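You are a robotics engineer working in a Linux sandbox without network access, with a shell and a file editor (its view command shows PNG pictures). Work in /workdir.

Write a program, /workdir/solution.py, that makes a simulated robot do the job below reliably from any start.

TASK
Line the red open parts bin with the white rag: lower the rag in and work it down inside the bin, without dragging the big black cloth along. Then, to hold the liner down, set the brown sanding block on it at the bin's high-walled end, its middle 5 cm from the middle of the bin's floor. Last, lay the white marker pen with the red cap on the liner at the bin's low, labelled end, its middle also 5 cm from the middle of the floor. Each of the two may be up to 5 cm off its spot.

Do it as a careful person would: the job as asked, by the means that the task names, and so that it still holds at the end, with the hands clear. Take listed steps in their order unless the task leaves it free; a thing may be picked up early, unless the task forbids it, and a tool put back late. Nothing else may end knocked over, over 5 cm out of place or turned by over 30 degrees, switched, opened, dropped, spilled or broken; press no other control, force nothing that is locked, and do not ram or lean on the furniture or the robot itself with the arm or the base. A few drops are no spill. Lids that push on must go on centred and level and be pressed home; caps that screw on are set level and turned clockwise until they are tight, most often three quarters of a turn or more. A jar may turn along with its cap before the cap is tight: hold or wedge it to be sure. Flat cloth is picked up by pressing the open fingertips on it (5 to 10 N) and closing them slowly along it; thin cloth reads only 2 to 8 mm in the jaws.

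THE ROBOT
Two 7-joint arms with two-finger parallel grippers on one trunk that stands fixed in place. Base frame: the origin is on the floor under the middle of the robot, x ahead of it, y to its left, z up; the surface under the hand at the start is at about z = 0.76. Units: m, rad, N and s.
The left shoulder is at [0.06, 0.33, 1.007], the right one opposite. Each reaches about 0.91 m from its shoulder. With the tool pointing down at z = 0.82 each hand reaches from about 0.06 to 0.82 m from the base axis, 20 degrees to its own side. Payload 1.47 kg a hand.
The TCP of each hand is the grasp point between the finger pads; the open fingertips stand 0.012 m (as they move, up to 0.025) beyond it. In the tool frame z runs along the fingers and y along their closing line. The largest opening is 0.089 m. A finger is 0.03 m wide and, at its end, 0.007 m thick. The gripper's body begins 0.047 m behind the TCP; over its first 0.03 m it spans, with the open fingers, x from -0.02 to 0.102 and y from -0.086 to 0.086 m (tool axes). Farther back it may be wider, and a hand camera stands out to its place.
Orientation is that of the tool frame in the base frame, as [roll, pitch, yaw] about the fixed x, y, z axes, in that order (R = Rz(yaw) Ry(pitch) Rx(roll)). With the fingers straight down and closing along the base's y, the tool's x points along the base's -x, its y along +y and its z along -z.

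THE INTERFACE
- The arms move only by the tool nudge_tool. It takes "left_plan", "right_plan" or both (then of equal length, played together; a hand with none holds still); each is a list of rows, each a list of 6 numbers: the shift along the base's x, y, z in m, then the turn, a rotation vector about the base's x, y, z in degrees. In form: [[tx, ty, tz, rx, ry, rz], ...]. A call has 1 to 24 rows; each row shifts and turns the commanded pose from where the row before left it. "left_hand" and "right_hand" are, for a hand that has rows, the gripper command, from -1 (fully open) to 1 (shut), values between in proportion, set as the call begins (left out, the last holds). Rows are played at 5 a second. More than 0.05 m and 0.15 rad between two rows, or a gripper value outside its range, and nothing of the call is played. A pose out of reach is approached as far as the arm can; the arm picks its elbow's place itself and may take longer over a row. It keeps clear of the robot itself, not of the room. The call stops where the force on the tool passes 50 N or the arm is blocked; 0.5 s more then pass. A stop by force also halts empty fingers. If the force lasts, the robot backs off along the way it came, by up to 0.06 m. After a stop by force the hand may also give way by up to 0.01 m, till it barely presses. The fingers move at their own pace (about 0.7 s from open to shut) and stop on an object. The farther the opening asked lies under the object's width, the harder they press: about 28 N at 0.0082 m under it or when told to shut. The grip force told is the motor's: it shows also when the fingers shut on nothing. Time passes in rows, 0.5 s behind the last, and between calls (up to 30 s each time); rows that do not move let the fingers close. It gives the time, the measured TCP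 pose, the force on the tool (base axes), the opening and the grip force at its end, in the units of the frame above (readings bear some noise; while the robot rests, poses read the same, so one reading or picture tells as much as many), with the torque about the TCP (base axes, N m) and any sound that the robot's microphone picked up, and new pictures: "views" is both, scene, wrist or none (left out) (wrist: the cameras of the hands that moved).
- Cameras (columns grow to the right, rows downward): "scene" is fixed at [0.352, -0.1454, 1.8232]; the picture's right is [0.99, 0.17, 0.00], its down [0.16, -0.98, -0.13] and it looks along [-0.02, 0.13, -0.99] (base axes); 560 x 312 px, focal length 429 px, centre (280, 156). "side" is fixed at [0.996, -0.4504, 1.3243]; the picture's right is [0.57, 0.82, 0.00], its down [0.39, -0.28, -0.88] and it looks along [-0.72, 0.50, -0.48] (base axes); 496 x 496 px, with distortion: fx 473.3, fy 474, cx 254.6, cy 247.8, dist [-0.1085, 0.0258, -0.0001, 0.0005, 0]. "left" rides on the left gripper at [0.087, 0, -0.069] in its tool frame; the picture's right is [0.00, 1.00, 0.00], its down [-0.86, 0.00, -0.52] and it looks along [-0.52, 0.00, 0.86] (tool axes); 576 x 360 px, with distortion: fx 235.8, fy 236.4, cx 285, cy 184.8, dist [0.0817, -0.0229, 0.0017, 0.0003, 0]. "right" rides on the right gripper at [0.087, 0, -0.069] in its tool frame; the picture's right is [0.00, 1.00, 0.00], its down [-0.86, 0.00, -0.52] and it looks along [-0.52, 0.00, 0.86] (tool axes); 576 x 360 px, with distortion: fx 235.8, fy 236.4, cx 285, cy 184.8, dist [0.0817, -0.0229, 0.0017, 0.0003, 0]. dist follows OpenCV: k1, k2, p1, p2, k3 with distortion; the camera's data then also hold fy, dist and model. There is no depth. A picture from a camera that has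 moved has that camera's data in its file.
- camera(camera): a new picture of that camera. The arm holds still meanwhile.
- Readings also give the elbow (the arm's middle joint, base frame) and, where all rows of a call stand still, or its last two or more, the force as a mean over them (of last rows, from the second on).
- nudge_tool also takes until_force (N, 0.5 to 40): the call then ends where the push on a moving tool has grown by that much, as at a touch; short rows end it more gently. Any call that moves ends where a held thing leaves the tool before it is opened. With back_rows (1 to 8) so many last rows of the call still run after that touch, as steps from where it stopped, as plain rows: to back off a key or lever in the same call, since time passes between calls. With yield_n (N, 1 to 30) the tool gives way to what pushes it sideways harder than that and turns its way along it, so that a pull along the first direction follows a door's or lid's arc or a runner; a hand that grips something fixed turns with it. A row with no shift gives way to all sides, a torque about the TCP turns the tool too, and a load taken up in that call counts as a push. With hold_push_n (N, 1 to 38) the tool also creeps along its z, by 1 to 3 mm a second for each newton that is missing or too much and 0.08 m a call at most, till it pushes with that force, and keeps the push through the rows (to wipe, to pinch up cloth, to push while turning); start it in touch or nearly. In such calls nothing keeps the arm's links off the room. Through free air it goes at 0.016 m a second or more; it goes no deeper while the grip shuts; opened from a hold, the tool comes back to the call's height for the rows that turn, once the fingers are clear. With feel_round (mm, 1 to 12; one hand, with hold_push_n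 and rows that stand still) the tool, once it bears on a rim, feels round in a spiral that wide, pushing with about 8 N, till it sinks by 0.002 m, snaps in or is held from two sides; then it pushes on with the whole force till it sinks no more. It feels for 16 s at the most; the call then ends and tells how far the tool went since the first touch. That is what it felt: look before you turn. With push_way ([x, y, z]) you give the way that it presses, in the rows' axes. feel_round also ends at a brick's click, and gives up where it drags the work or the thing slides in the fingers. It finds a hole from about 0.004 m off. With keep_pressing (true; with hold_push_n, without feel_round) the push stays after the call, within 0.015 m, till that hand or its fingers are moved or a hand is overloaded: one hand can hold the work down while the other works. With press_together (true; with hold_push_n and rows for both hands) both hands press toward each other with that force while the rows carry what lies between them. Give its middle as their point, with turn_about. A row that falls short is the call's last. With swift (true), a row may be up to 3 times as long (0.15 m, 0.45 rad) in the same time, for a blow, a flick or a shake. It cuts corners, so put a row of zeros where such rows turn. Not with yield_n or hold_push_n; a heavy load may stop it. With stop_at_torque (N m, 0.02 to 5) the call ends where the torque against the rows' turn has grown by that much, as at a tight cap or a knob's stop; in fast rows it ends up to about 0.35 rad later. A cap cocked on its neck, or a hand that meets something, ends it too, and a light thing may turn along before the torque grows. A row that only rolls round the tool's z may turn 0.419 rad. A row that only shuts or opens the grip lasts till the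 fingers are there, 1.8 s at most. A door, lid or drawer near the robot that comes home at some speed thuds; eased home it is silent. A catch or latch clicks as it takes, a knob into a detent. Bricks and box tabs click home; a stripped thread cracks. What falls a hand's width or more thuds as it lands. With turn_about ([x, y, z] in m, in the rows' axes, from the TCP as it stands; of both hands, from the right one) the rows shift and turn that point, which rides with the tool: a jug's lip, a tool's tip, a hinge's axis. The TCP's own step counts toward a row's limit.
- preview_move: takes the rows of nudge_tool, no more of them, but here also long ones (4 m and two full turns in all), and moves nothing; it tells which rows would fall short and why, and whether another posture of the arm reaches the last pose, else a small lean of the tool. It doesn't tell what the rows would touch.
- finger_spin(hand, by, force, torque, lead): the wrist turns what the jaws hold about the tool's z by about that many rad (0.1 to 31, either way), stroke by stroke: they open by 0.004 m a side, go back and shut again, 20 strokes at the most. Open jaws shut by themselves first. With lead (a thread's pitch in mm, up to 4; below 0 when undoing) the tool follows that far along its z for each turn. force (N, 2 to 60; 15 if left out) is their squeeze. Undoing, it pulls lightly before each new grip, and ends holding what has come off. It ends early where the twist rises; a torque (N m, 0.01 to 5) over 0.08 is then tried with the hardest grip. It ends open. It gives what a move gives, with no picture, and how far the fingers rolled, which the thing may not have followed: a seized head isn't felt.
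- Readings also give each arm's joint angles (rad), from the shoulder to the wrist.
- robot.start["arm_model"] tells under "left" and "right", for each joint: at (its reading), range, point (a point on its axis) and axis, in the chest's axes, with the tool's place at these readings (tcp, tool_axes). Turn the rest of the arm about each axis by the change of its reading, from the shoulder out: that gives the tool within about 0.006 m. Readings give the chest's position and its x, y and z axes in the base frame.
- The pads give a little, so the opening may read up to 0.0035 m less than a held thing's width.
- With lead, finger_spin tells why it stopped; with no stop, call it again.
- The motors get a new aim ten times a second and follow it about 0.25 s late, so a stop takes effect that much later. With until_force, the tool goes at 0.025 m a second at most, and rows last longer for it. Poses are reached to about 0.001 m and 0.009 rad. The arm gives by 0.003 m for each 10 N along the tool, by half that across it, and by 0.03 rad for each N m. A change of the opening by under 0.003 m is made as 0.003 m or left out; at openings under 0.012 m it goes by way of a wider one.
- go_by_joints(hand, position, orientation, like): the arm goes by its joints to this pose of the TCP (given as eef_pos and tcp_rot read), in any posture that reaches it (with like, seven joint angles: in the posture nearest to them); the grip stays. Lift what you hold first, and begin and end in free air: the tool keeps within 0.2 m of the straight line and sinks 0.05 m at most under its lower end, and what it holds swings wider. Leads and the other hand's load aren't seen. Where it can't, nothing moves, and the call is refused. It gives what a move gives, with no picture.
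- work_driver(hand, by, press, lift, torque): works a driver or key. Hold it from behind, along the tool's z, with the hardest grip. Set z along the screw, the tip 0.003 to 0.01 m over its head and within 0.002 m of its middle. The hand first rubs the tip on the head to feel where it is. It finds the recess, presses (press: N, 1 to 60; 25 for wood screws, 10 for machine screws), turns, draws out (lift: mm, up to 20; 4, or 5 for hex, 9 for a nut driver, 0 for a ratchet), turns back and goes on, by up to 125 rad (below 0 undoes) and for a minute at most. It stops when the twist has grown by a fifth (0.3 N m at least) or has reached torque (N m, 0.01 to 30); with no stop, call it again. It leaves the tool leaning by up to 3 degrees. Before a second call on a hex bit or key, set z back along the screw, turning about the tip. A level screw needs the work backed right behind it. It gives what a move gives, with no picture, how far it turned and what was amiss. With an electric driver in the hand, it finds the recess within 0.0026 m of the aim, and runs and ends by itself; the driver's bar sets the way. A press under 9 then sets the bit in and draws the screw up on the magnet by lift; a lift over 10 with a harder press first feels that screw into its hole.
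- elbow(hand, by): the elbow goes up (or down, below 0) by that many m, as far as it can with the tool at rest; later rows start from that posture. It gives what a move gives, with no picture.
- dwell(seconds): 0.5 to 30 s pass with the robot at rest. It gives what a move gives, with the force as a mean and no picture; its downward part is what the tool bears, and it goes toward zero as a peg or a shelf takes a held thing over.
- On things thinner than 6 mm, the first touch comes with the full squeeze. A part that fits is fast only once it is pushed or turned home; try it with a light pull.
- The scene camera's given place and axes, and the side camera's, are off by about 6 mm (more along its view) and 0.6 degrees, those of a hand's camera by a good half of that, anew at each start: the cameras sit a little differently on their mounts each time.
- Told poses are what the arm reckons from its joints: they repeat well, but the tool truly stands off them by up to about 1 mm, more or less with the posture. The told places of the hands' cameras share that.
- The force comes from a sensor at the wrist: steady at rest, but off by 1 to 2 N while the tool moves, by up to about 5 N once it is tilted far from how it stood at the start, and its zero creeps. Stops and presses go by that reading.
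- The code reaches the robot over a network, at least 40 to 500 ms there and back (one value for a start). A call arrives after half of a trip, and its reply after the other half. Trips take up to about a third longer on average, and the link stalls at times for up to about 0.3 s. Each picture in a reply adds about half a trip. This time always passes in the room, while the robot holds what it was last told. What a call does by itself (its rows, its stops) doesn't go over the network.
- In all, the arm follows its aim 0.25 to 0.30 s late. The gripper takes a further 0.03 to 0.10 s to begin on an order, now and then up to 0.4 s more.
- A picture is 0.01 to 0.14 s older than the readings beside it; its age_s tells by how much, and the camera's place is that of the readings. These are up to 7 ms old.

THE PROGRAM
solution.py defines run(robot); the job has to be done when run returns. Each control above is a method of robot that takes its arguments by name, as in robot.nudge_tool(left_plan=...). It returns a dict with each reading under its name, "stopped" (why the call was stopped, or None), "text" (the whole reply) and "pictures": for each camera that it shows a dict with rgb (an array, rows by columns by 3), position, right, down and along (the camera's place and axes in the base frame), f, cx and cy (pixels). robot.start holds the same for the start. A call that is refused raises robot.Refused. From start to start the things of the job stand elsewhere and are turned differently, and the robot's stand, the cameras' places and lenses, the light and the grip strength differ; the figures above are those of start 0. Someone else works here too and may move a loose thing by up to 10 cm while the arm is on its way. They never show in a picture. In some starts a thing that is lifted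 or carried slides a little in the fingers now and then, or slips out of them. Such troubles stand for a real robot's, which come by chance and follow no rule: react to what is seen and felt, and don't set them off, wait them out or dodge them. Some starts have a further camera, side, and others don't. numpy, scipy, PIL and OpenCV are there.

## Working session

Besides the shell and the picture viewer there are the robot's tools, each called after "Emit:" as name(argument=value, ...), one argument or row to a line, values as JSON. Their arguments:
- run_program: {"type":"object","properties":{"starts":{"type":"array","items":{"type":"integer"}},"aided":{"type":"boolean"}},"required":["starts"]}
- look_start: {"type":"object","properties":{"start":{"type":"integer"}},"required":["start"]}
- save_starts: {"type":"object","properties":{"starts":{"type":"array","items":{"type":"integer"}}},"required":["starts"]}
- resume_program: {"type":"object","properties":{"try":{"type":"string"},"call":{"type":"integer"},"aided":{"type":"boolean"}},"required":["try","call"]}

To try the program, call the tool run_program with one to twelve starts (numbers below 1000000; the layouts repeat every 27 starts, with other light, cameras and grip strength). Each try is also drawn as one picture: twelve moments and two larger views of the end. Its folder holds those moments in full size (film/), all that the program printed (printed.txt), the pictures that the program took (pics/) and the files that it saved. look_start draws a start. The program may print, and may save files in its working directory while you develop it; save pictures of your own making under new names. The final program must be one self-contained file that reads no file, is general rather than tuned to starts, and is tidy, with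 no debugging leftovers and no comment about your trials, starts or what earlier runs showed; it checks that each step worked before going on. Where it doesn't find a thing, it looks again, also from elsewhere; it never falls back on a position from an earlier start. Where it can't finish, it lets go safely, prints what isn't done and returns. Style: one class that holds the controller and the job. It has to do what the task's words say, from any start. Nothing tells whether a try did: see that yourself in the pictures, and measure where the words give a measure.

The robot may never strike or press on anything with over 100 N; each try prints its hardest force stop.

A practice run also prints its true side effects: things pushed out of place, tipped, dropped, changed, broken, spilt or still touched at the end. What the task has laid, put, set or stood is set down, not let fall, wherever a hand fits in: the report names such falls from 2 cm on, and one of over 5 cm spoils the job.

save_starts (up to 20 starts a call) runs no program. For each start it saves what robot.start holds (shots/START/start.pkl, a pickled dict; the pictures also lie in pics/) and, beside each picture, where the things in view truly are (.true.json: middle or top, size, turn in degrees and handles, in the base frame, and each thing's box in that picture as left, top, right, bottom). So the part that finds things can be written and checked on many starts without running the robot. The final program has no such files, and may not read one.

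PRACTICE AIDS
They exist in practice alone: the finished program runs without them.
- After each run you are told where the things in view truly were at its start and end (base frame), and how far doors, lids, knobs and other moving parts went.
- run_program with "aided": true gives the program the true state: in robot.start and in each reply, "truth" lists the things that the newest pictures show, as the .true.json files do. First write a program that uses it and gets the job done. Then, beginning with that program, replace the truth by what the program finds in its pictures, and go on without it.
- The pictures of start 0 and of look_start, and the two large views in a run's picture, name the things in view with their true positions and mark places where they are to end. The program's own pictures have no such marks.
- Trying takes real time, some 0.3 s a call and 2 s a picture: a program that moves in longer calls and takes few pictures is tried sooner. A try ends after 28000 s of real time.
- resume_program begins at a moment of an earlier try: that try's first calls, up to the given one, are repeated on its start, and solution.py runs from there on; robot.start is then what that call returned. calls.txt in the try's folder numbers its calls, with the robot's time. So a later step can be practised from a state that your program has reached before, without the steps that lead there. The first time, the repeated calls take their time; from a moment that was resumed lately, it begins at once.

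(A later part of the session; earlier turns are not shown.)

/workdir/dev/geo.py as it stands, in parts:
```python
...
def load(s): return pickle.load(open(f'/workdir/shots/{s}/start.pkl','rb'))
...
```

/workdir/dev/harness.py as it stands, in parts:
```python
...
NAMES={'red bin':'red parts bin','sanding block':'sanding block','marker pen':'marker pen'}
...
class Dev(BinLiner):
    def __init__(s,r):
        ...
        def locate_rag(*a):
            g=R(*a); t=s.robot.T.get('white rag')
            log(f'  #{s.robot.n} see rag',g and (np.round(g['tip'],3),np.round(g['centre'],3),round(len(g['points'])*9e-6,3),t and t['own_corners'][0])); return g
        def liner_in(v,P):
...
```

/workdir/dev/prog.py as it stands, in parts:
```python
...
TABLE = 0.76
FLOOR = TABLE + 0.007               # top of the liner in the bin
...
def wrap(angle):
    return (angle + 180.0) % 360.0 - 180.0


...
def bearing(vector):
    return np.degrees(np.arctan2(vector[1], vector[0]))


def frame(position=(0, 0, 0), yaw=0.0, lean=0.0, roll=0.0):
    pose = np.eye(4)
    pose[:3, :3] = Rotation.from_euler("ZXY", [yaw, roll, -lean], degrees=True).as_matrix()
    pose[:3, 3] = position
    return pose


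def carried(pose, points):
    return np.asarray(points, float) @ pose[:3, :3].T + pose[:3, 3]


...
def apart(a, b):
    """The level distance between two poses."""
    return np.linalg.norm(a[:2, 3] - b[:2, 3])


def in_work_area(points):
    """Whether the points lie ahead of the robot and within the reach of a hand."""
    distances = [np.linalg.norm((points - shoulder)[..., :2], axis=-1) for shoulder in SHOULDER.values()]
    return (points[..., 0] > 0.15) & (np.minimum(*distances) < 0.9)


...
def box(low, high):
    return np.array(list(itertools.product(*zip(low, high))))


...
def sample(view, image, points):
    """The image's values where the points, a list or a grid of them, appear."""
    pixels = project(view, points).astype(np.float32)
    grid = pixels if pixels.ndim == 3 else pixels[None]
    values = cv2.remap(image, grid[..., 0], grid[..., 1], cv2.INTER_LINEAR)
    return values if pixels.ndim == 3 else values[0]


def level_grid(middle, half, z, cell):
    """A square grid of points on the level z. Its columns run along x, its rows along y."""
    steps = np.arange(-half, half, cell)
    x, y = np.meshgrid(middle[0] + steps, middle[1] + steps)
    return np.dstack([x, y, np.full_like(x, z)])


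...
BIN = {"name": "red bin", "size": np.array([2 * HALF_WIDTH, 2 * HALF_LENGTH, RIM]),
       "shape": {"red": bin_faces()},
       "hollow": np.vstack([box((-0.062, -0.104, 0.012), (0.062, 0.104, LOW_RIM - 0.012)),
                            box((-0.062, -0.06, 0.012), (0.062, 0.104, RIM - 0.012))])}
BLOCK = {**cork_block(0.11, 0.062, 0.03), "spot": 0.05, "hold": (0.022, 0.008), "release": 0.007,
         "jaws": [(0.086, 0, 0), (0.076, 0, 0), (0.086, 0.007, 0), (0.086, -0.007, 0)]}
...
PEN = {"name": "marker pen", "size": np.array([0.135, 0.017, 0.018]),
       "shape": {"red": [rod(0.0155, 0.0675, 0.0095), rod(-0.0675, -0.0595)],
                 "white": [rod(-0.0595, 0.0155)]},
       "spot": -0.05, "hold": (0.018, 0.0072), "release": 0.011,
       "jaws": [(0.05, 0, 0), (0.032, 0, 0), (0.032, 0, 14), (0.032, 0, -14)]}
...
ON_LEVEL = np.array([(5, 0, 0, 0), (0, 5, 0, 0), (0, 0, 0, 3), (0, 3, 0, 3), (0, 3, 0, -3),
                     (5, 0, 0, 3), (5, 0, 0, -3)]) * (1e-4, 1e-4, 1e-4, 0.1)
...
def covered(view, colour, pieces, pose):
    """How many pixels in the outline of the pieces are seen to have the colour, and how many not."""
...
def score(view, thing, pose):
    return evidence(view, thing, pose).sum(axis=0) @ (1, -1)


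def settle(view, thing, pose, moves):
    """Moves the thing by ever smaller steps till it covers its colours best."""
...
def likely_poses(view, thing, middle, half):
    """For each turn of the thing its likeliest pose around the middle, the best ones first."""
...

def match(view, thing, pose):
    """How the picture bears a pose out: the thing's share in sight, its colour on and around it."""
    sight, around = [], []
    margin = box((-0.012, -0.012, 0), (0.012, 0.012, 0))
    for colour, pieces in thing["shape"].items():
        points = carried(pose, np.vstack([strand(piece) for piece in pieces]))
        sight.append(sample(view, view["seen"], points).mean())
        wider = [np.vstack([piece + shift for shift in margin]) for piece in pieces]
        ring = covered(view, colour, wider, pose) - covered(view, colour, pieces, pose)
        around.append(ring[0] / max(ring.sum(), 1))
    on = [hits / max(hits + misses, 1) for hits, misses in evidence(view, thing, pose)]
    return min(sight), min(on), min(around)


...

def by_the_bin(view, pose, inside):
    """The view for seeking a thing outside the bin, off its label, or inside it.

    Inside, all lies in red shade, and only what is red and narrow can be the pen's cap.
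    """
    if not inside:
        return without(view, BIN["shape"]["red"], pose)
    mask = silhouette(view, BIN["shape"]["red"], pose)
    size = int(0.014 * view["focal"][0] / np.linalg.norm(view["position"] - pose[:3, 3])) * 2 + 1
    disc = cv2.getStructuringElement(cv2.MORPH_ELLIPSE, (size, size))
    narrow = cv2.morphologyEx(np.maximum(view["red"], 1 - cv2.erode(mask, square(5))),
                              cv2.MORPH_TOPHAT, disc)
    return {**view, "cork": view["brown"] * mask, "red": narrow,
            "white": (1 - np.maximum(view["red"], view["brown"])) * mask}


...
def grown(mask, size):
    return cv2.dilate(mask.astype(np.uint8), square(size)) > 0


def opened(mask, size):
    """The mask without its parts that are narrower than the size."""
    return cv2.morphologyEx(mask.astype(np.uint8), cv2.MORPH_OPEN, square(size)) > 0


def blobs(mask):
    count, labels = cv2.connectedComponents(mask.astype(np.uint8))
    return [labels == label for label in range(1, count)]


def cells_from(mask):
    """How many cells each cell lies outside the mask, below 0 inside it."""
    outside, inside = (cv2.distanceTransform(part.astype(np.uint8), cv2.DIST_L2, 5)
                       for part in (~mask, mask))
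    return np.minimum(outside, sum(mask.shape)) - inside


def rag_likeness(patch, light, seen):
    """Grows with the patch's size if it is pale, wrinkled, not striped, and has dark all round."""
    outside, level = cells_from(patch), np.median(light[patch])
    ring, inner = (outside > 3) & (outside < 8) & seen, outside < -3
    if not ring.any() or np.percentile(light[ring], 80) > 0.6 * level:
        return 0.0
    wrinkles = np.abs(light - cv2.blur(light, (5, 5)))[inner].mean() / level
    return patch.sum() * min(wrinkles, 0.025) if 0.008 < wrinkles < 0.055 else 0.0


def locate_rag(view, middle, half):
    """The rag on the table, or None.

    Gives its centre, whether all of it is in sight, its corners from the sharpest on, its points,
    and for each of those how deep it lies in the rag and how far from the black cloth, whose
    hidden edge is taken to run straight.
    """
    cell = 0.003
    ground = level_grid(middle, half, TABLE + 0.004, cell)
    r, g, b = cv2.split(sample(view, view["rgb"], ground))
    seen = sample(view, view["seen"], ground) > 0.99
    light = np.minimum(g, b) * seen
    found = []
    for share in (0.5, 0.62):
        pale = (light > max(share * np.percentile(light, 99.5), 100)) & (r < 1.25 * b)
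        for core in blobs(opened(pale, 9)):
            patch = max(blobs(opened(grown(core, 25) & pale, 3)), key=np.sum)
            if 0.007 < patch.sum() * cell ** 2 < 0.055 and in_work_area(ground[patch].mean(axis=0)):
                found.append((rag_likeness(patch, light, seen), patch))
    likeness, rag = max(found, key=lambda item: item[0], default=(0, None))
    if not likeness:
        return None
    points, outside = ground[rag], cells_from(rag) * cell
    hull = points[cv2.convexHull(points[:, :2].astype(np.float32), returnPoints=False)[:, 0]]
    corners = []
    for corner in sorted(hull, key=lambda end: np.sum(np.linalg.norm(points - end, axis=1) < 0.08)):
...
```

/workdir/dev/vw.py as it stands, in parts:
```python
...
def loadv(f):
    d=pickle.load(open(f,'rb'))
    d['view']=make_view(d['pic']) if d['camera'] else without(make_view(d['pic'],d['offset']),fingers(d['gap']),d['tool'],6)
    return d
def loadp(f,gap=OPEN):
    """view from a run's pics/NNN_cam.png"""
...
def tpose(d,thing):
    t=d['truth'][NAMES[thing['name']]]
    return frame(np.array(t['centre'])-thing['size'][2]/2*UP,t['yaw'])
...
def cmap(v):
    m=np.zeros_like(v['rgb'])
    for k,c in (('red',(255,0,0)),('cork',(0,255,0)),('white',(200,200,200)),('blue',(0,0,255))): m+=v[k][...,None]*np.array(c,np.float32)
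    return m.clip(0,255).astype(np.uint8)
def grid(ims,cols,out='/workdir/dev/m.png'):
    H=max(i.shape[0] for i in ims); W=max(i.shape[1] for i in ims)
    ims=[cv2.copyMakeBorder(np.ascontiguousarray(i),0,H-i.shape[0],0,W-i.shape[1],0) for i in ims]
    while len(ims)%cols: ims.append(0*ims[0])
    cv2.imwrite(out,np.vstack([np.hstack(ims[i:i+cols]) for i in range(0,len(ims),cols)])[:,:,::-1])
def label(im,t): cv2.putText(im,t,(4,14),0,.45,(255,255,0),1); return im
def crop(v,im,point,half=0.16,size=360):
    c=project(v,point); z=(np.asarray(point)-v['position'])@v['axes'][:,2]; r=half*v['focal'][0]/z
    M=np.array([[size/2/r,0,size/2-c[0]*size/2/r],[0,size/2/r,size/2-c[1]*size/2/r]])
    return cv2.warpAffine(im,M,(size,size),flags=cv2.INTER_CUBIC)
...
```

View /workdir/dev/m.png

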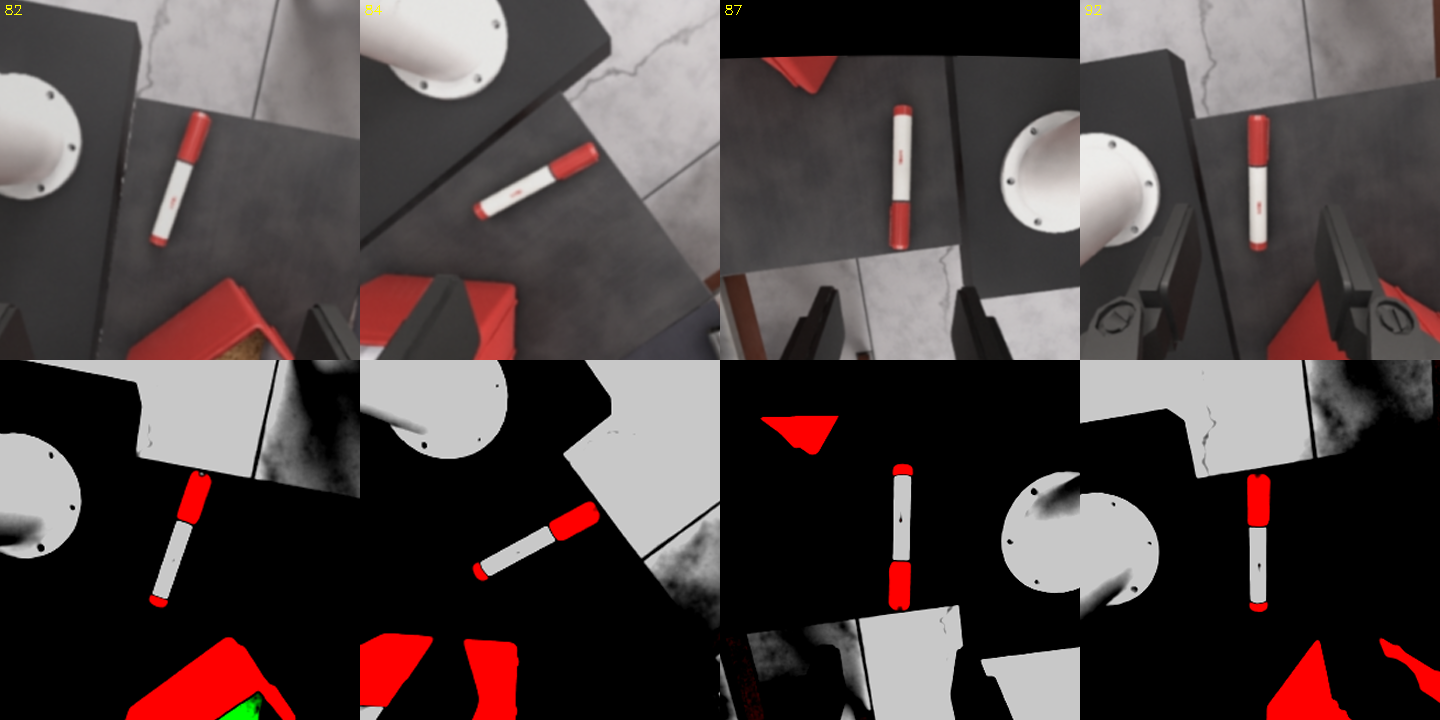

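```bash
cd /workdir
cat > dev/t_rag3.py <<'E'
"""features of all candidate patches, true and false"""
import sys; sys.path.insert(0,'/workdir/dev')
from vw import *
import json,pickle
rows=[]
def cands(f,view,t,cam,middle=np.array((.5,0,TABLE)),half=.6):
    cell = 0.003
    ground = level_grid(middle, half, TABLE + 0.004, cell)
    r, g, b = cv2.split(sample(view, view["rgb"], ground))
    seen = sample(view, view["seen"], ground) > 0.99
    light = np.minimum(g, b) * seen
    cut_off = grown(np.pad(~seen[1:-1, 1:-1], 1, constant_values=True), 5)
    for share in (0.5, 0.62):
        pale = (light > max(share * np.percentile(light, 99.5), 100)) & (r < 1.25 * b)
        for core in blobs(opened(pale, 9)):
            patch = max(blobs(opened(grown(core, 25) & pale, 3)), key=np.sum)
            A=patch.sum() * cell ** 2; c=ground[patch].mean(axis=0)
            if 0.007 < A < 0.055 and in_work_area(c):
                outside, level = cells_from(patch), np.median(light[patch])
                ring, inner = (outside > 3) & (outside < 8) & seen, outside < -3
                if not ring.any(): continue
                w=np.abs(light - cv2.blur(light, (5, 5)))[inner].mean() / level
                edge=(outside>0)&(outside<=1.5)
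                rows.append(dict(f=f,cam=cam,true=np.linalg.norm((c-t['centre'])[:2])<.13,A=A,c=c,w=w,ring=np.percentile(light[ring], 80)/level,whole=not cut_off[patch].any(),cut=cut_off[edge].mean(),share=share,level=level/np.percentile(light,99.5),dist=np.linalg.norm(view['position']-c),spread=light[inner].std()/level))
for f in sorted(glob.glob('/workdir/shots/*/pics/*.png')):
    s=int(f.split('/')[3]); v,T=loadp(f)
    for g in glob.glob(f'/workdir/shots/{s}/pics/*.true.json'):
        d=json.load(open(g)); d=d if isinstance(d,list) else d.get('things',d)
        for t in d:
            if t['name']=='white rag': r=t
    cands(f[9:],v,r,'wrist' if T is not None else f[-9:-4])
for f in sorted(sum([glob.glob(f'/workdir/runs/{g}/view*.pkl') for g in sys.argv[1:]],[])):
    d=loadv(f); t=d['truth']['white rag']; c=t['centre']
    if c[0]<.62 or c[2]>.8: continue
    cands(f[9:],d['view'],t,d['camera'] or 'wrist')
pickle.dump(rows,open('/workdir/dev/ragrows.pk','wb'))
E
time python3 dev/t_rag3.py '025*' '016*' '017_start1[1-5]' '018*' '019*' '02[0-4]*'
python3 - <<'E'
import pickle,numpy as np
rows=[r for r in pickle.load(open('/workdir/dev/ragrows.pk','rb')) if r['ring']<=.6 and .008<r['w']<.055]
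for cam in sorted({r['cam'] for r in rows}):
  for whole in (True,False):
    for tr in (True,False):
        R=[r for r in rows if r['cam']==cam and r['whole']==whole and r['true']==tr]
        if R:
            print(cam,'whole' if whole else 'cut','TRUE' if tr else 'false',len(R))
            for k in ('A','w','ring','cut','level','spread','dist'): print('    ',k,np.round(np.percentile([r[k] for r in R],[0,5,25,50,75,95,100]),3))
E
```

```text
_side whole TRUE 30
     A [0.035 0.037 0.039 0.041 0.043 0.047 0.051]
     w [0.016 0.02  0.024 0.026 0.03  0.034 0.034]
     ring [0.323 0.326 0.336 0.342 0.366 0.481 0.503]
     cut [0.    0.    0.    0.    0.    0.    0.049]
     level [0.729 0.741 0.769 0.804 0.843 0.884 0.885]
     spread [0.082 0.085 0.097 0.108 0.117 0.132 0.149]
     dist [0.821 0.822 1.017 1.074 1.218 1.442 1.508]
_side whole false 2
     A [0.017 0.017 0.018 0.018 0.019 0.019 0.019]
     w [0.019 0.019 0.02  0.02  0.021 0.022 0.022]
     ring [0.402 0.405 0.416 0.43  0.444 0.456 0.458]
     cut [0. 0. 0. 0. 0. 0. 0.]
     level [0.902 0.903 0.906 0.911 0.915 0.918 0.919]
     spread [0.087 0.087 0.088 0.089 0.09  0.091 0.092]
     dist [1.351 1.351 1.351 1.351 1.351 1.351 1.351]
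_side cut TRUE 47
     A [0.035 0.035 0.037 0.039 0.04  0.045 0.048]
     w [0.019 0.021 0.028 0.031 0.034 0.039 0.041]
     ring [0.309 0.32  0.338 0.364 0.374 0.496 0.524]
     cut [0.035 0.058 0.143 0.171 0.194 0.312 0.34 ]
     level [0.752 0.784 0.833 0.85  0.888 0.908 0.963]
     spread [0.07  0.094 0.106 0.114 0.124 0.14  0.143]
     dist [0.683 0.685 0.71  0.763 0.86  1.003 1.042]
scene whole TRUE 36
     A [0.033 0.037 0.04  0.041 0.041 0.042 0.043]
     w [0.032 0.032 0.037 0.039 0.041 0.044 0.044]
     ring [0.355 0.357 0.365 0.368 0.38  0.393 0.398]
     cut [0. 0. 0. 0. 0. 0. 0.]
     level [0.662 0.682 0.701 0.723 0.772 0.848 0.859]
     spread [0.103 0.107 0.117 0.131 0.136 0.143 0.15 ]
     dist [1.076 1.089 1.117 1.195 1.4   1.564 1.565]
scene cut TRUE 106
     A [0.027 0.03  0.034 0.037 0.038 0.041 0.043]
     w [0.019 0.022 0.03  0.033 0.037 0.042 0.044]
     ring [0.336 0.345 0.359 0.368 0.376 0.399 0.407]
     cut [0.036 0.077 0.12  0.143 0.199 0.229 0.25 ]
     level [0.692 0.723 0.765 0.788 0.825 0.951 0.968]
     spread [0.077 0.087 0.106 0.122 0.134 0.142 0.147]
     dist [0.995 1.027 1.059 1.075 1.12  1.368 1.446]
scene cut false 7
     A [0.018 0.019 0.021 0.021 0.034 0.051 0.053]
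     w [0.008 0.008 0.008 0.009 0.01  0.012 0.013]
     ring [0.205 0.229 0.333 0.385 0.498 0.5   0.501]
     cut [0.018 0.02  0.073 0.192 0.217 0.233 0.236]
     level [0.755 0.764 0.798 0.816 0.84  0.897 0.919]
     spread [0.095 0.095 0.098 0.107 0.117 0.126 0.127]
     dist [1.16  1.164 1.204 1.24  1.296 1.35  1.35 ]
side whole TRUE 16
     A [0.032 0.032 0.036 0.039 0.042 0.048 0.053]
     w [0.023 0.025 0.026 0.028 0.033 0.035 0.035]
     ring [0.312 0.328 0.336 0.355 0.368 0.402 0.402]
     cut [0.    0.    0.    0.    0.    0.013 0.053]
     level [0.719 0.74  0.749 0.767 0.798 0.863 0.9  ]
     spread [0.087 0.092 0.097 0.106 0.123 0.124 0.125]
     dist [0.968 0.969 1.028 1.035 1.046 1.107 1.169]
side whole false 2
     A [0.017 0.017 0.018 0.018 0.019 0.019 0.019]
     w [0.019 0.019 0.019 0.02  0.021 0.022 0.022]
     ring [0.403 0.406 0.415 0.427 0.439 0.448 0.451]
     cut [0. 0. 0. 0. 0. 0. 0.]
     level [0.899 0.9   0.903 0.908 0.913 0.916 0.917]
     spread [0.085 0.085 0.086 0.087 0.088 0.089 0.09 ]
     dist [1.351 1.351 1.351 1.351 1.351 1.352 1.352]
side cut TRUE 15
     A [0.038 0.038 0.039 0.041 0.045 0.048 0.048]
     w [0.02  0.02  0.022 0.026 0.03  0.031 0.031]
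     ring [0.31  0.312 0.324 0.411 0.438 0.492 0.51 ]
     cut [0.071 0.073 0.124 0.143 0.157 0.324 0.325]
     level [0.775 0.783 0.821 0.904 0.909 0.978 0.979]
     spread [0.075 0.075 0.1   0.104 0.113 0.129 0.13 ]
     dist [0.688 0.689 0.871 0.881 0.909 0.996 1.009]
wrist whole TRUE 118
     A [0.039 0.039 0.041 0.042 0.043 0.045 0.046]
     w [0.016 0.018 0.022 0.027 0.031 0.035 0.037]
     ring [0.336 0.369 0.388 0.407 0.423 0.436 0.453]
     cut [0.    0.    0.    0.    0.    0.018 0.065]
     level [0.846 0.853 0.864 0.874 0.909 0.935 0.956]
     spread [0.092 0.096 0.105 0.111 0.122 0.134 0.138]
     dist [0.416 0.417 0.419 0.499 0.664 0.727 0.739]
wrist whole false 4
     A [0.007 0.007 0.007 0.008 0.008 0.009 0.01 ]
     w [0.009 0.01  0.011 0.022 0.031 0.031 0.031]
     ring [0.459 0.463 0.481 0.543 0.598 0.598 0.598]
     cut [0.    0.    0.    0.003 0.005 0.005 0.005]
     level [0.582 0.6   0.672 0.872 1.042 1.042 1.042]
     spread [0.041 0.041 0.044 0.079 0.113 0.113 0.113]
     dist [0.361 0.361 0.361 0.385 0.417 0.434 0.438]
wrist cut TRUE 598
     A [0.007 0.01  0.017 0.024 0.034 0.043 0.045]
     w [0.01  0.016 0.021 0.027 0.034 0.04  0.05 ]
     ring [0.27  0.297 0.359 0.382 0.423 0.457 0.569]
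     cut [0.04  0.107 0.256 0.36  0.457 0.605 0.823]
     level [0.85  0.873 0.907 0.936 0.965 0.995 1.157]
     spread [0.048 0.068 0.086 0.103 0.114 0.134 0.163]
     dist [0.178 0.416 0.471 0.509 0.649 0.723 0.747]
wrist cut false 775
     A [0.007 0.008 0.012 0.02  0.032 0.05  0.054]
     w [0.008 0.009 0.01  0.012 0.014 0.018 0.036]
     ring [0.299 0.389 0.439 0.483 0.53  0.568 0.599]
     cut [0.078 0.122 0.225 0.374 0.476 0.668 0.784]
     level [0.543 0.623 0.783 0.896 0.949 0.979 1.142]
     spread [0.024 0.035 0.043 0.052 0.066 0.175 0.28 ]
     dist [0.172 0.365 0.423 0.449 0.482 0.57  0.832]
real	1m18.406s
user	1m17.463s
sys	0m15.624s
```

```bash
cd /workdir; python3 - <<'E'
import pickle,numpy as np
rows=[r for r in pickle.load(open('/workdir/dev/ragrows.pk','rb')) if r['ring']<=.6]
for w0,s0,s1,A0 in ((.008,0,1,.007),(.014,.065,.17,.007),(.014,.07,.17,.011),(.015,.075,.16,.011)):
    R=[r for r in rows if w0<r['w']<.055 and s0<r['spread']<s1 and r['A']>A0]
    print(w0,s0,s1,A0,'true views',len({r['f'] for r in R if r['true']}),'false views',len({r['f'] for r in R if not r['true']}))
for r in R:
    if not r['true']: print(r['f'],r['cam'],np.round(r['c'],2),r['whole'],*[f'{k}={r[k]:.3f}' for k in('A','w','ring','cut','spread')])
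E
```

```text
0.008 0 1 0.007 true views 506 false views 415
0.014 0.065 0.17 0.007 true views 493 false views 107
0.014 0.07 0.17 0.011 true views 468 false views 90
0.015 0.075 0.16 0.011 true views 464 false views 50
shots/0/pics/000_left.png wrist [0.33 0.48 0.76] False A=0.032 w=0.015 ring=0.580 cut=0.288 spread=0.128
shots/10/pics/000_left.png wrist [0.34 0.41 0.76] False A=0.039 w=0.017 ring=0.532 cut=0.408 spread=0.104
shots/14/pics/000_left.png wrist [0.29 0.43 0.76] False A=0.034 w=0.018 ring=0.530 cut=0.452 spread=0.090
shots/16/pics/000_left.png wrist [0.31 0.46 0.76] False A=0.032 w=0.016 ring=0.583 cut=0.407 spread=0.082
shots/20/pics/000_left.png wrist [0.27 0.47 0.76] False A=0.048 w=0.015 ring=0.534 cut=0.250 spread=0.125
shots/21/pics/000_left.png wrist [0.33 0.48 0.76] False A=0.029 w=0.015 ring=0.548 cut=0.310 spread=0.081
shots/24/pics/000_left.png wrist [0.34 0.49 0.76] False A=0.028 w=0.017 ring=0.563 cut=0.261 spread=0.130
shots/25/pics/000_left.png wrist [0.34 0.44 0.76] False A=0.039 w=0.017 ring=0.552 cut=0.360 spread=0.093
shots/25/pics/000_side.png _side [0.77 0.37 0.76] True A=0.019 w=0.022 ring=0.458 cut=0.000 spread=0.092
shots/25/pics/000_side.png _side [0.77 0.37 0.76] True A=0.017 w=0.019 ring=0.402 cut=0.000 spread=0.087
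shots/26/pics/000_left.png wrist [0.24 0.46 0.76] False A=0.041 w=0.016 ring=0.573 cut=0.352 spread=0.091
shots/37/pics/000_left.png wrist [0.34 0.43 0.76] False A=0.054 w=0.015 ring=0.552 cut=0.365 spread=0.099
shots/5/pics/000_left.png wrist [0.33 0.47 0.76] False A=0.027 w=0.016 ring=0.551 cut=0.345 spread=0.092
shots/9/pics/000_left.png wrist [0.29 0.44 0.76] False A=0.042 w=0.017 ring=0.527 cut=0.410 spread=0.080
shots/9/pics/000_right.png wrist [0.26 0.09 0.76] False A=0.014 w=0.021 ring=0.597 cut=0.466 spread=0.101
runs/016_start9/view003.pkl wrist [0.26 0.09 0.76] False A=0.014 w=0.021 ring=0.584 cut=0.456 spread=0.101
runs/018_start1/view091.pkl wrist [0.35 0.43 0.76] False A=0.033 w=0.016 ring=0.537 cut=0.463 spread=0.147
runs/018_start1/view103.pkl wrist [0.32 0.42 0.76] False A=0.043 w=0.015 ring=0.523 cut=0.246 spread=0.134
runs/018_start1/view107.pkl wrist [0.43 0.43 0.76] False A=0.027 w=0.016 ring=0.531 cut=0.466 spread=0.111
runs/018_start1/view123.pkl wrist [0.37 0.43 0.76] False A=0.043 w=0.015 ring=0.536 cut=0.372 spread=0.124
runs/018_start1/view125.pkl wrist [0.43 0.44 0.76] False A=0.027 w=0.016 ring=0.522 cut=0.454 spread=0.107
runs/018_start1/view136.pkl wrist [0.43 0.44 0.76] False A=0.027 w=0.016 ring=0.523 cut=0.444 spread=0.095
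runs/018_start8/view098.pkl wrist [0.31 0.44 0.76] False A=0.026 w=0.015 ring=0.529 cut=0.349 spread=0.122
runs/018_start8/view134.pkl wrist [0.32 0.44 0.76] False A=0.027 w=0.015 ring=0.515 cut=0.322 spread=0.133
runs/018_start8/view152.pkl wrist [0.32 0.44 0.76] False A=0.027 w=0.015 ring=0.504 cut=0.298 spread=0.136
runs/019_start1/view205.pkl wrist [0.35 0.43 0.76] False A=0.033 w=0.015 ring=0.536 cut=0.466 spread=0.139
runs/019_start1/view229.pkl wrist [0.32 0.41 0.76] False A=0.040 w=0.017 ring=0.529 cut=0.257 spread=0.137
runs/019_start1/view233.pkl wrist [0.41 0.43 0.76] False A=0.029 w=0.016 ring=0.569 cut=0.481 spread=0.138
runs/019_start1/view265.pkl wrist [0.36 0.42 0.76] False A=0.035 w=0.016 ring=0.520 cut=0.396 spread=0.159
runs/019_start1/view273.pkl wrist [0.32 0.41 0.76] False A=0.041 w=0.016 ring=0.531 cut=0.251 spread=0.138
runs/019_start1/view277.pkl wrist [0.42 0.44 0.76] False A=0.025 w=0.016 ring=0.525 cut=0.568 spread=0.111
runs/019_start1/view304.pkl wrist [0.34 0.44 0.76] False A=0.031 w=0.016 ring=0.549 cut=0.500 spread=0.118
runs/019_start1/view340.pkl wrist [0.33 0.42 0.76] False A=0.043 w=0.015 ring=0.519 cut=0.267 spread=0.131
runs/019_start10/view318.pkl wrist [0.31 0.37 0.76] False A=0.051 w=0.015 ring=0.500 cut=0.515 spread=0.086
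runs/019_start10/view334.pkl wrist [0.32 0.37 0.76] False A=0.051 w=0.015 ring=0.495 cut=0.511 spread=0.076
runs/019_start10/view386.pkl wrist [0.31 0.37 0.76] False A=0.050 w=0.015 ring=0.500 cut=0.508 spread=0.092
runs/019_start2/view084.pkl wrist [0.2  0.2  0.76] False A=0.013 w=0.031 ring=0.535 cut=0.156 spread=0.100
runs/019_start2/view094.pkl wrist [0.45 0.46 0.76] False A=0.015 w=0.022 ring=0.522 cut=0.531 spread=0.136
runs/019_start3/view296.pkl wrist [ 0.22 -0.06  0.76] False A=0.013 w=0.017 ring=0.525 cut=0.089 spread=0.145
runs/019_start8/view211.pkl wrist [0.22 0.45 0.76] False A=0.027 w=0.019 ring=0.541 cut=0.319 spread=0.110
runs/019_start8/view243.pkl wrist [0.22 0.45 0.76] False A=0.026 w=0.017 ring=0.538 cut=0.315 spread=0.105
runs/021_start10/view109.pkl wrist [0.37 0.34 0.76] False A=0.054 w=0.015 ring=0.488 cut=0.393 spread=0.141
runs/021_start10/view111.pkl wrist [0.37 0.34 0.76] False A=0.046 w=0.015 ring=0.517 cut=0.415 spread=0.143
runs/021_start10/view115.pkl wrist [0.38 0.36 0.76] False A=0.031 w=0.015 ring=0.543 cut=0.420 spread=0.096
runs/021_start10/view117.pkl wrist [0.37 0.36 0.76] False A=0.036 w=0.015 ring=0.542 cut=0.425 spread=0.089
runs/021_start10/view119.pkl wrist [0.38 0.36 0.76] False A=0.031 w=0.015 ring=0.544 cut=0.414 spread=0.100
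runs/021_start10/view125.pkl wrist [0.38 0.36 0.76] False A=0.031 w=0.015 ring=0.543 cut=0.418 spread=0.096
runs/021_start10/view127.pkl wrist [0.38 0.36 0.76] False A=0.031 w=0.015 ring=0.544 cut=0.424 spread=0.089
runs/025_start101/view011.pkl wrist [0.41 0.51 0.76] False A=0.011 w=0.032 ring=0.567 cut=0.364 spread=0.088
runs/025_start25/view014.pkl side [0.77 0.37 0.76] True A=0.019 w=0.022 ring=0.451 cut=0.000 spread=0.090
runs/025_start25/view014.pkl side [0.77 0.37 0.76] True A=0.017 w=0.019 ring=0.403 cut=0.000 spread=0.085
runs/025_start26/view006.pkl wrist [0.29 0.47 0.76] False A=0.045 w=0.016 ring=0.501 cut=0.288 spread=0.117
```

```bash
cd /workdir; python3 - <<'E'
p='dev/prog.py'; s=open(p).read()
old=s[s.index('def rag_likeness'):s.index('def locate_rag')]
new='''def rag_likeness(patch, light, seen):
    """Above 0 for a patch that is wrinkled, but not striped, and has dark all round it."""
    outside, level = cells_from(patch), np.median(light[patch])
    ring, inner = (outside > 3) & (outside < 8) & seen, outside < -3
    wrinkles = np.abs(light - cv2.blur(light, (5, 5)))[inner].mean() / level
    if not (ring.any() and 0.014 < wrinkles < 0.055 and 0.06 < light[inner].std() / level < 0.18):
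        return 0.0
    return patch.sum() * min(wrinkles, 0.025) * max(0.54 - np.percentile(light[ring], 80) / level, 0)


'''
s=s.replace(old,new)
s=s.replace("if 0.007 < patch.sum() * cell ** 2 < 0.055 and","if 0.011 < patch.sum() * cell ** 2 < 0.055 and")
old=s[s.index('def match(view'):s.index('def by_the_bin')]
new='''def surroundings(view, thing, pose):
    """For each colour of the thing, how many pixels around it have that colour, and how many not."""
    margin = box((-0.012, -0.012, 0), (0.012, 0.012, 0))
    counts = []
    for colour, pieces in thing["shape"].items():
        wider = [np.vstack([piece + shift for shift in margin]) for piece in pieces]
        counts.append(covered(view, colour, wider, pose) - covered(view, colour, pieces, pose))
    return np.array(counts)


def match(view, thing, pose):
    """How the picture bears a pose out: the thing's share in sight, its colour on and around it."""
    sight = [sample(view, view["seen"], carried(pose, np.vstack(list(map(strand, pieces))))).mean()
             for pieces in thing["shape"].values()]
    on, around = ([hits / max(hits + misses, 1) for hits, misses in counts(view, thing, pose)]
                  for counts in (evidence, surroundings))
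    return min(sight), min(on), min(around)


def locate(view, thing, middle, half, before=None):
    """The pose of the thing within half of the middle and on its level, or None.

    Given its pose before, it is taken to be still there unless another pose suits clearly better.
    """
    def merit(pose):
        spill = 0 if thing is BIN else surroundings(view, thing, pose)[:, 0].sum()
        return score(view, thing, pose) - 0.3 * spill

    poses = likely_poses(view, thing, middle, half)
    if before is not None:
        poses = [pose for pose in poses if pose[:3, 0] @ before[:3, 0] > 0.7]
    elif thing is BIN:
        poses = poses[:3] + [pose @ frame(yaw=180) for pose in poses[:3]]
    fits = [settle(view, thing, pose, ON_LEVEL) for pose in poses[:6 if thing is BIN else 3]]
    pose = max(fits, key=merit)
    if before is not None:
        stayed = settle(view, thing, before, ON_LEVEL)
        pose = stayed if merit(stayed) > 0.93 * merit(pose) else pose
    sight, on, around = match(view, thing, pose)
    seen = sight > (0.6 if before is None else 0.45) and on > (0.7 if thing is BIN else 0.6)
    return pose if seen and around < 0.35 and in_work_area(pose[:3, 3]) else None


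'''
s=s.replace(old,new)
open(p,'w').write(s)
p='dev/harness.py'; s=open(p).read()
s=s.replace("np.round(g['tip'],3)","g['whole'],np.round(g['corners'][0],3)")
open(p,'w').write(s)
E
cat > dev/t_all.py <<'E'
"""block / pen finder on all pickled wrist views in which the truth is fresh"""
import sys; sys.path.insert(0,'/workdir/dev')
from vw import *
import collections
C=collections.Counter()
for f in sorted(sum([glob.glob(f'/workdir/runs/{g}/view*.pkl') for g in sys.argv[1:]],[])):
    d=loadv(f); v=d['view']; B=d['bin']
    if B is None or d['camera'] or d['gap']<.045 or abs(d['gap']-.062)<.003: continue
    for th in (BLOCK,PEN):
        if NAMES[th['name']] not in d['fresh']: continue
        T=tpose(d,th); t=d['truth'][NAMES[th['name']]]
        if T[2,3]>.79 or t['tilt']>20 and th is BLOCK: continue
        if np.linalg.norm((v['position']-T[:3,3])[:2])>.16: continue
        inside=bool((np.abs(carried(np.linalg.inv(B),T[:3,3])[:2])<(.075,.117)).all())
        P=locate(by_the_bin(v,B,inside),th,(*T[:2,3],FLOOR if inside else TABLE),.2)
        if P is None: r='none'
        else:
            dy=wrap(bearing(P[:3,0])-bearing(T[:3,0])); dy=wrap(2*dy)/2 if th is BLOCK else dy
            r='ok' if apart(P,T)<.012 and abs(dy)<8 else 'wrong'
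        C[th['name'],inside,r]+=1
        if r!='ok': print(f[14:],th['name'],inside,r,'' if P is None else f'{apart(P,T)*1000:.0f} {dy:.0f}',np.round(match(by_the_bin(v,B,inside),th,T),2),flush=True)
for k in sorted(C): print(k,C[k])
E
(time python3 dev/t_rag2.py '025*' '016*' '017_start1[1-5]' '02[0-4]*') > /tmp/a.txt 2>&1 &
time python3 dev/t_all.py '025*' '02[0-4]*'; wait; cat /tmp/a.txt
```

```text
024_start104/view001.pkl sanding block False none  [0.03 0.   0.  ]
025_start104/view089.pkl sanding block True none  [0.2  0.55 0.  ]
025_start105/view151.pkl marker pen True none  [1.   0.22 0.02]
025_start105/view153.pkl marker pen True none  [1.   0.22 0.03]
025_start16/view098.pkl marker pen True none  [1.   0.28 0.02]
025_start16/view100.pkl marker pen True none  [1.   0.31 0.02]
025_start18/view079.pkl sanding block True none  [0.45 0.25 0.  ]
025_start2/view090.pkl sanding block True none  [0.23 0.47 0.  ]
025_start2/view104.pkl marker pen True none  [1.   0.39 0.  ]
025_start2/view106.pkl marker pen True none  [1.   0.41 0.  ]
('marker pen', False, 'ok') 78
('marker pen', True, 'none') 6
('marker pen', True, 'ok') 6
('sanding block', False, 'none') 1
('sanding block', False, 'ok') 59
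('sanding block', True, 'none') 3
('sanding block', True, 'ok') 56
MISS shots/13/pics/000_scene.png 1.0
MISS shots/13/pics/000_side.png 0.8
MISS shots/21/pics/000_right.png 0.8
MISS shots/3/pics/000_left.png 1.0
MISS shots/31/pics/000_scene.png 1.0
MISS shots/4/pics/000_scene.png 1.0
FALSE runs/021_start10/view109.pkl [0.37 0.34 0.76] False 0.053541 0.6
TIP runs/025_start103/view021.pkl [0.009 0.012]
FALSE runs/025_start105/view005.pkl [0.29 0.45 0.76] False 0.032706 0.4
FALSE runs/025_start25/view020.pkl [0.26 0.14 0.76] False 0.015012000000000001 0.4
FALSE runs/025_start25/view021.pkl [0.26 0.14 0.76] False 0.015066 0.4
('_side', 'none', np.True_) 1
('_side', 'ok', False) 24
('_side', 'ok', True) 15
('scene', 'none', np.True_) 3
('scene', 'ok', False) 48
('scene', 'ok', True) 28
('side', 'ok', False) 7
('side', 'ok', True) 8
('wrist', 'false', False) 12
('wrist', 'none', np.False_) 269
('wrist', 'none', np.True_) 3
('wrist', 'ok', False) 218
('wrist', 'ok', True) 56
31 [0.00458065 0.00748387] [0.00240663 0.00288345]

real	0m54.783s
user	0m51.952s
sys	0m5.232s
real	0m42.979s
user	0m41.913s
sys	0m0.355s
```

```bash
cd /workdir; cat > dev/t_pen105.py <<'E'
import sys; sys.path.insert(0,'/workdir/dev')
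from vw import *
ims=[]
for n in ('105/view151','16/view098','2/view104','2/view106'):
    d=loadv(f'runs/025_start{n}.pkl'); v=d['view']; P=tpose(d,PEN)[:3,3]
    w=by_the_bin(v,d['bin'],True)
    a=label(crop(v,v['rgb'].clip(0,255).astype(np.uint8),P,.13),str(n)); b=crop(v,cmap(w),P,.13)
    r,g,bb=cv2.split(v['rgb']); warm=(r-g)/(r+g+20)
    c=crop(v,cv2.applyColorMap((warm*400).clip(0,255).astype(np.uint8),cv2.COLORMAP_JET)[:,:,::-1].copy(),P,.13)
    ims.append(np.vstack([a,b,c]))
grid(ims,4)
E
python3 dev/t_pen105.py
```

```text
(no output)
```

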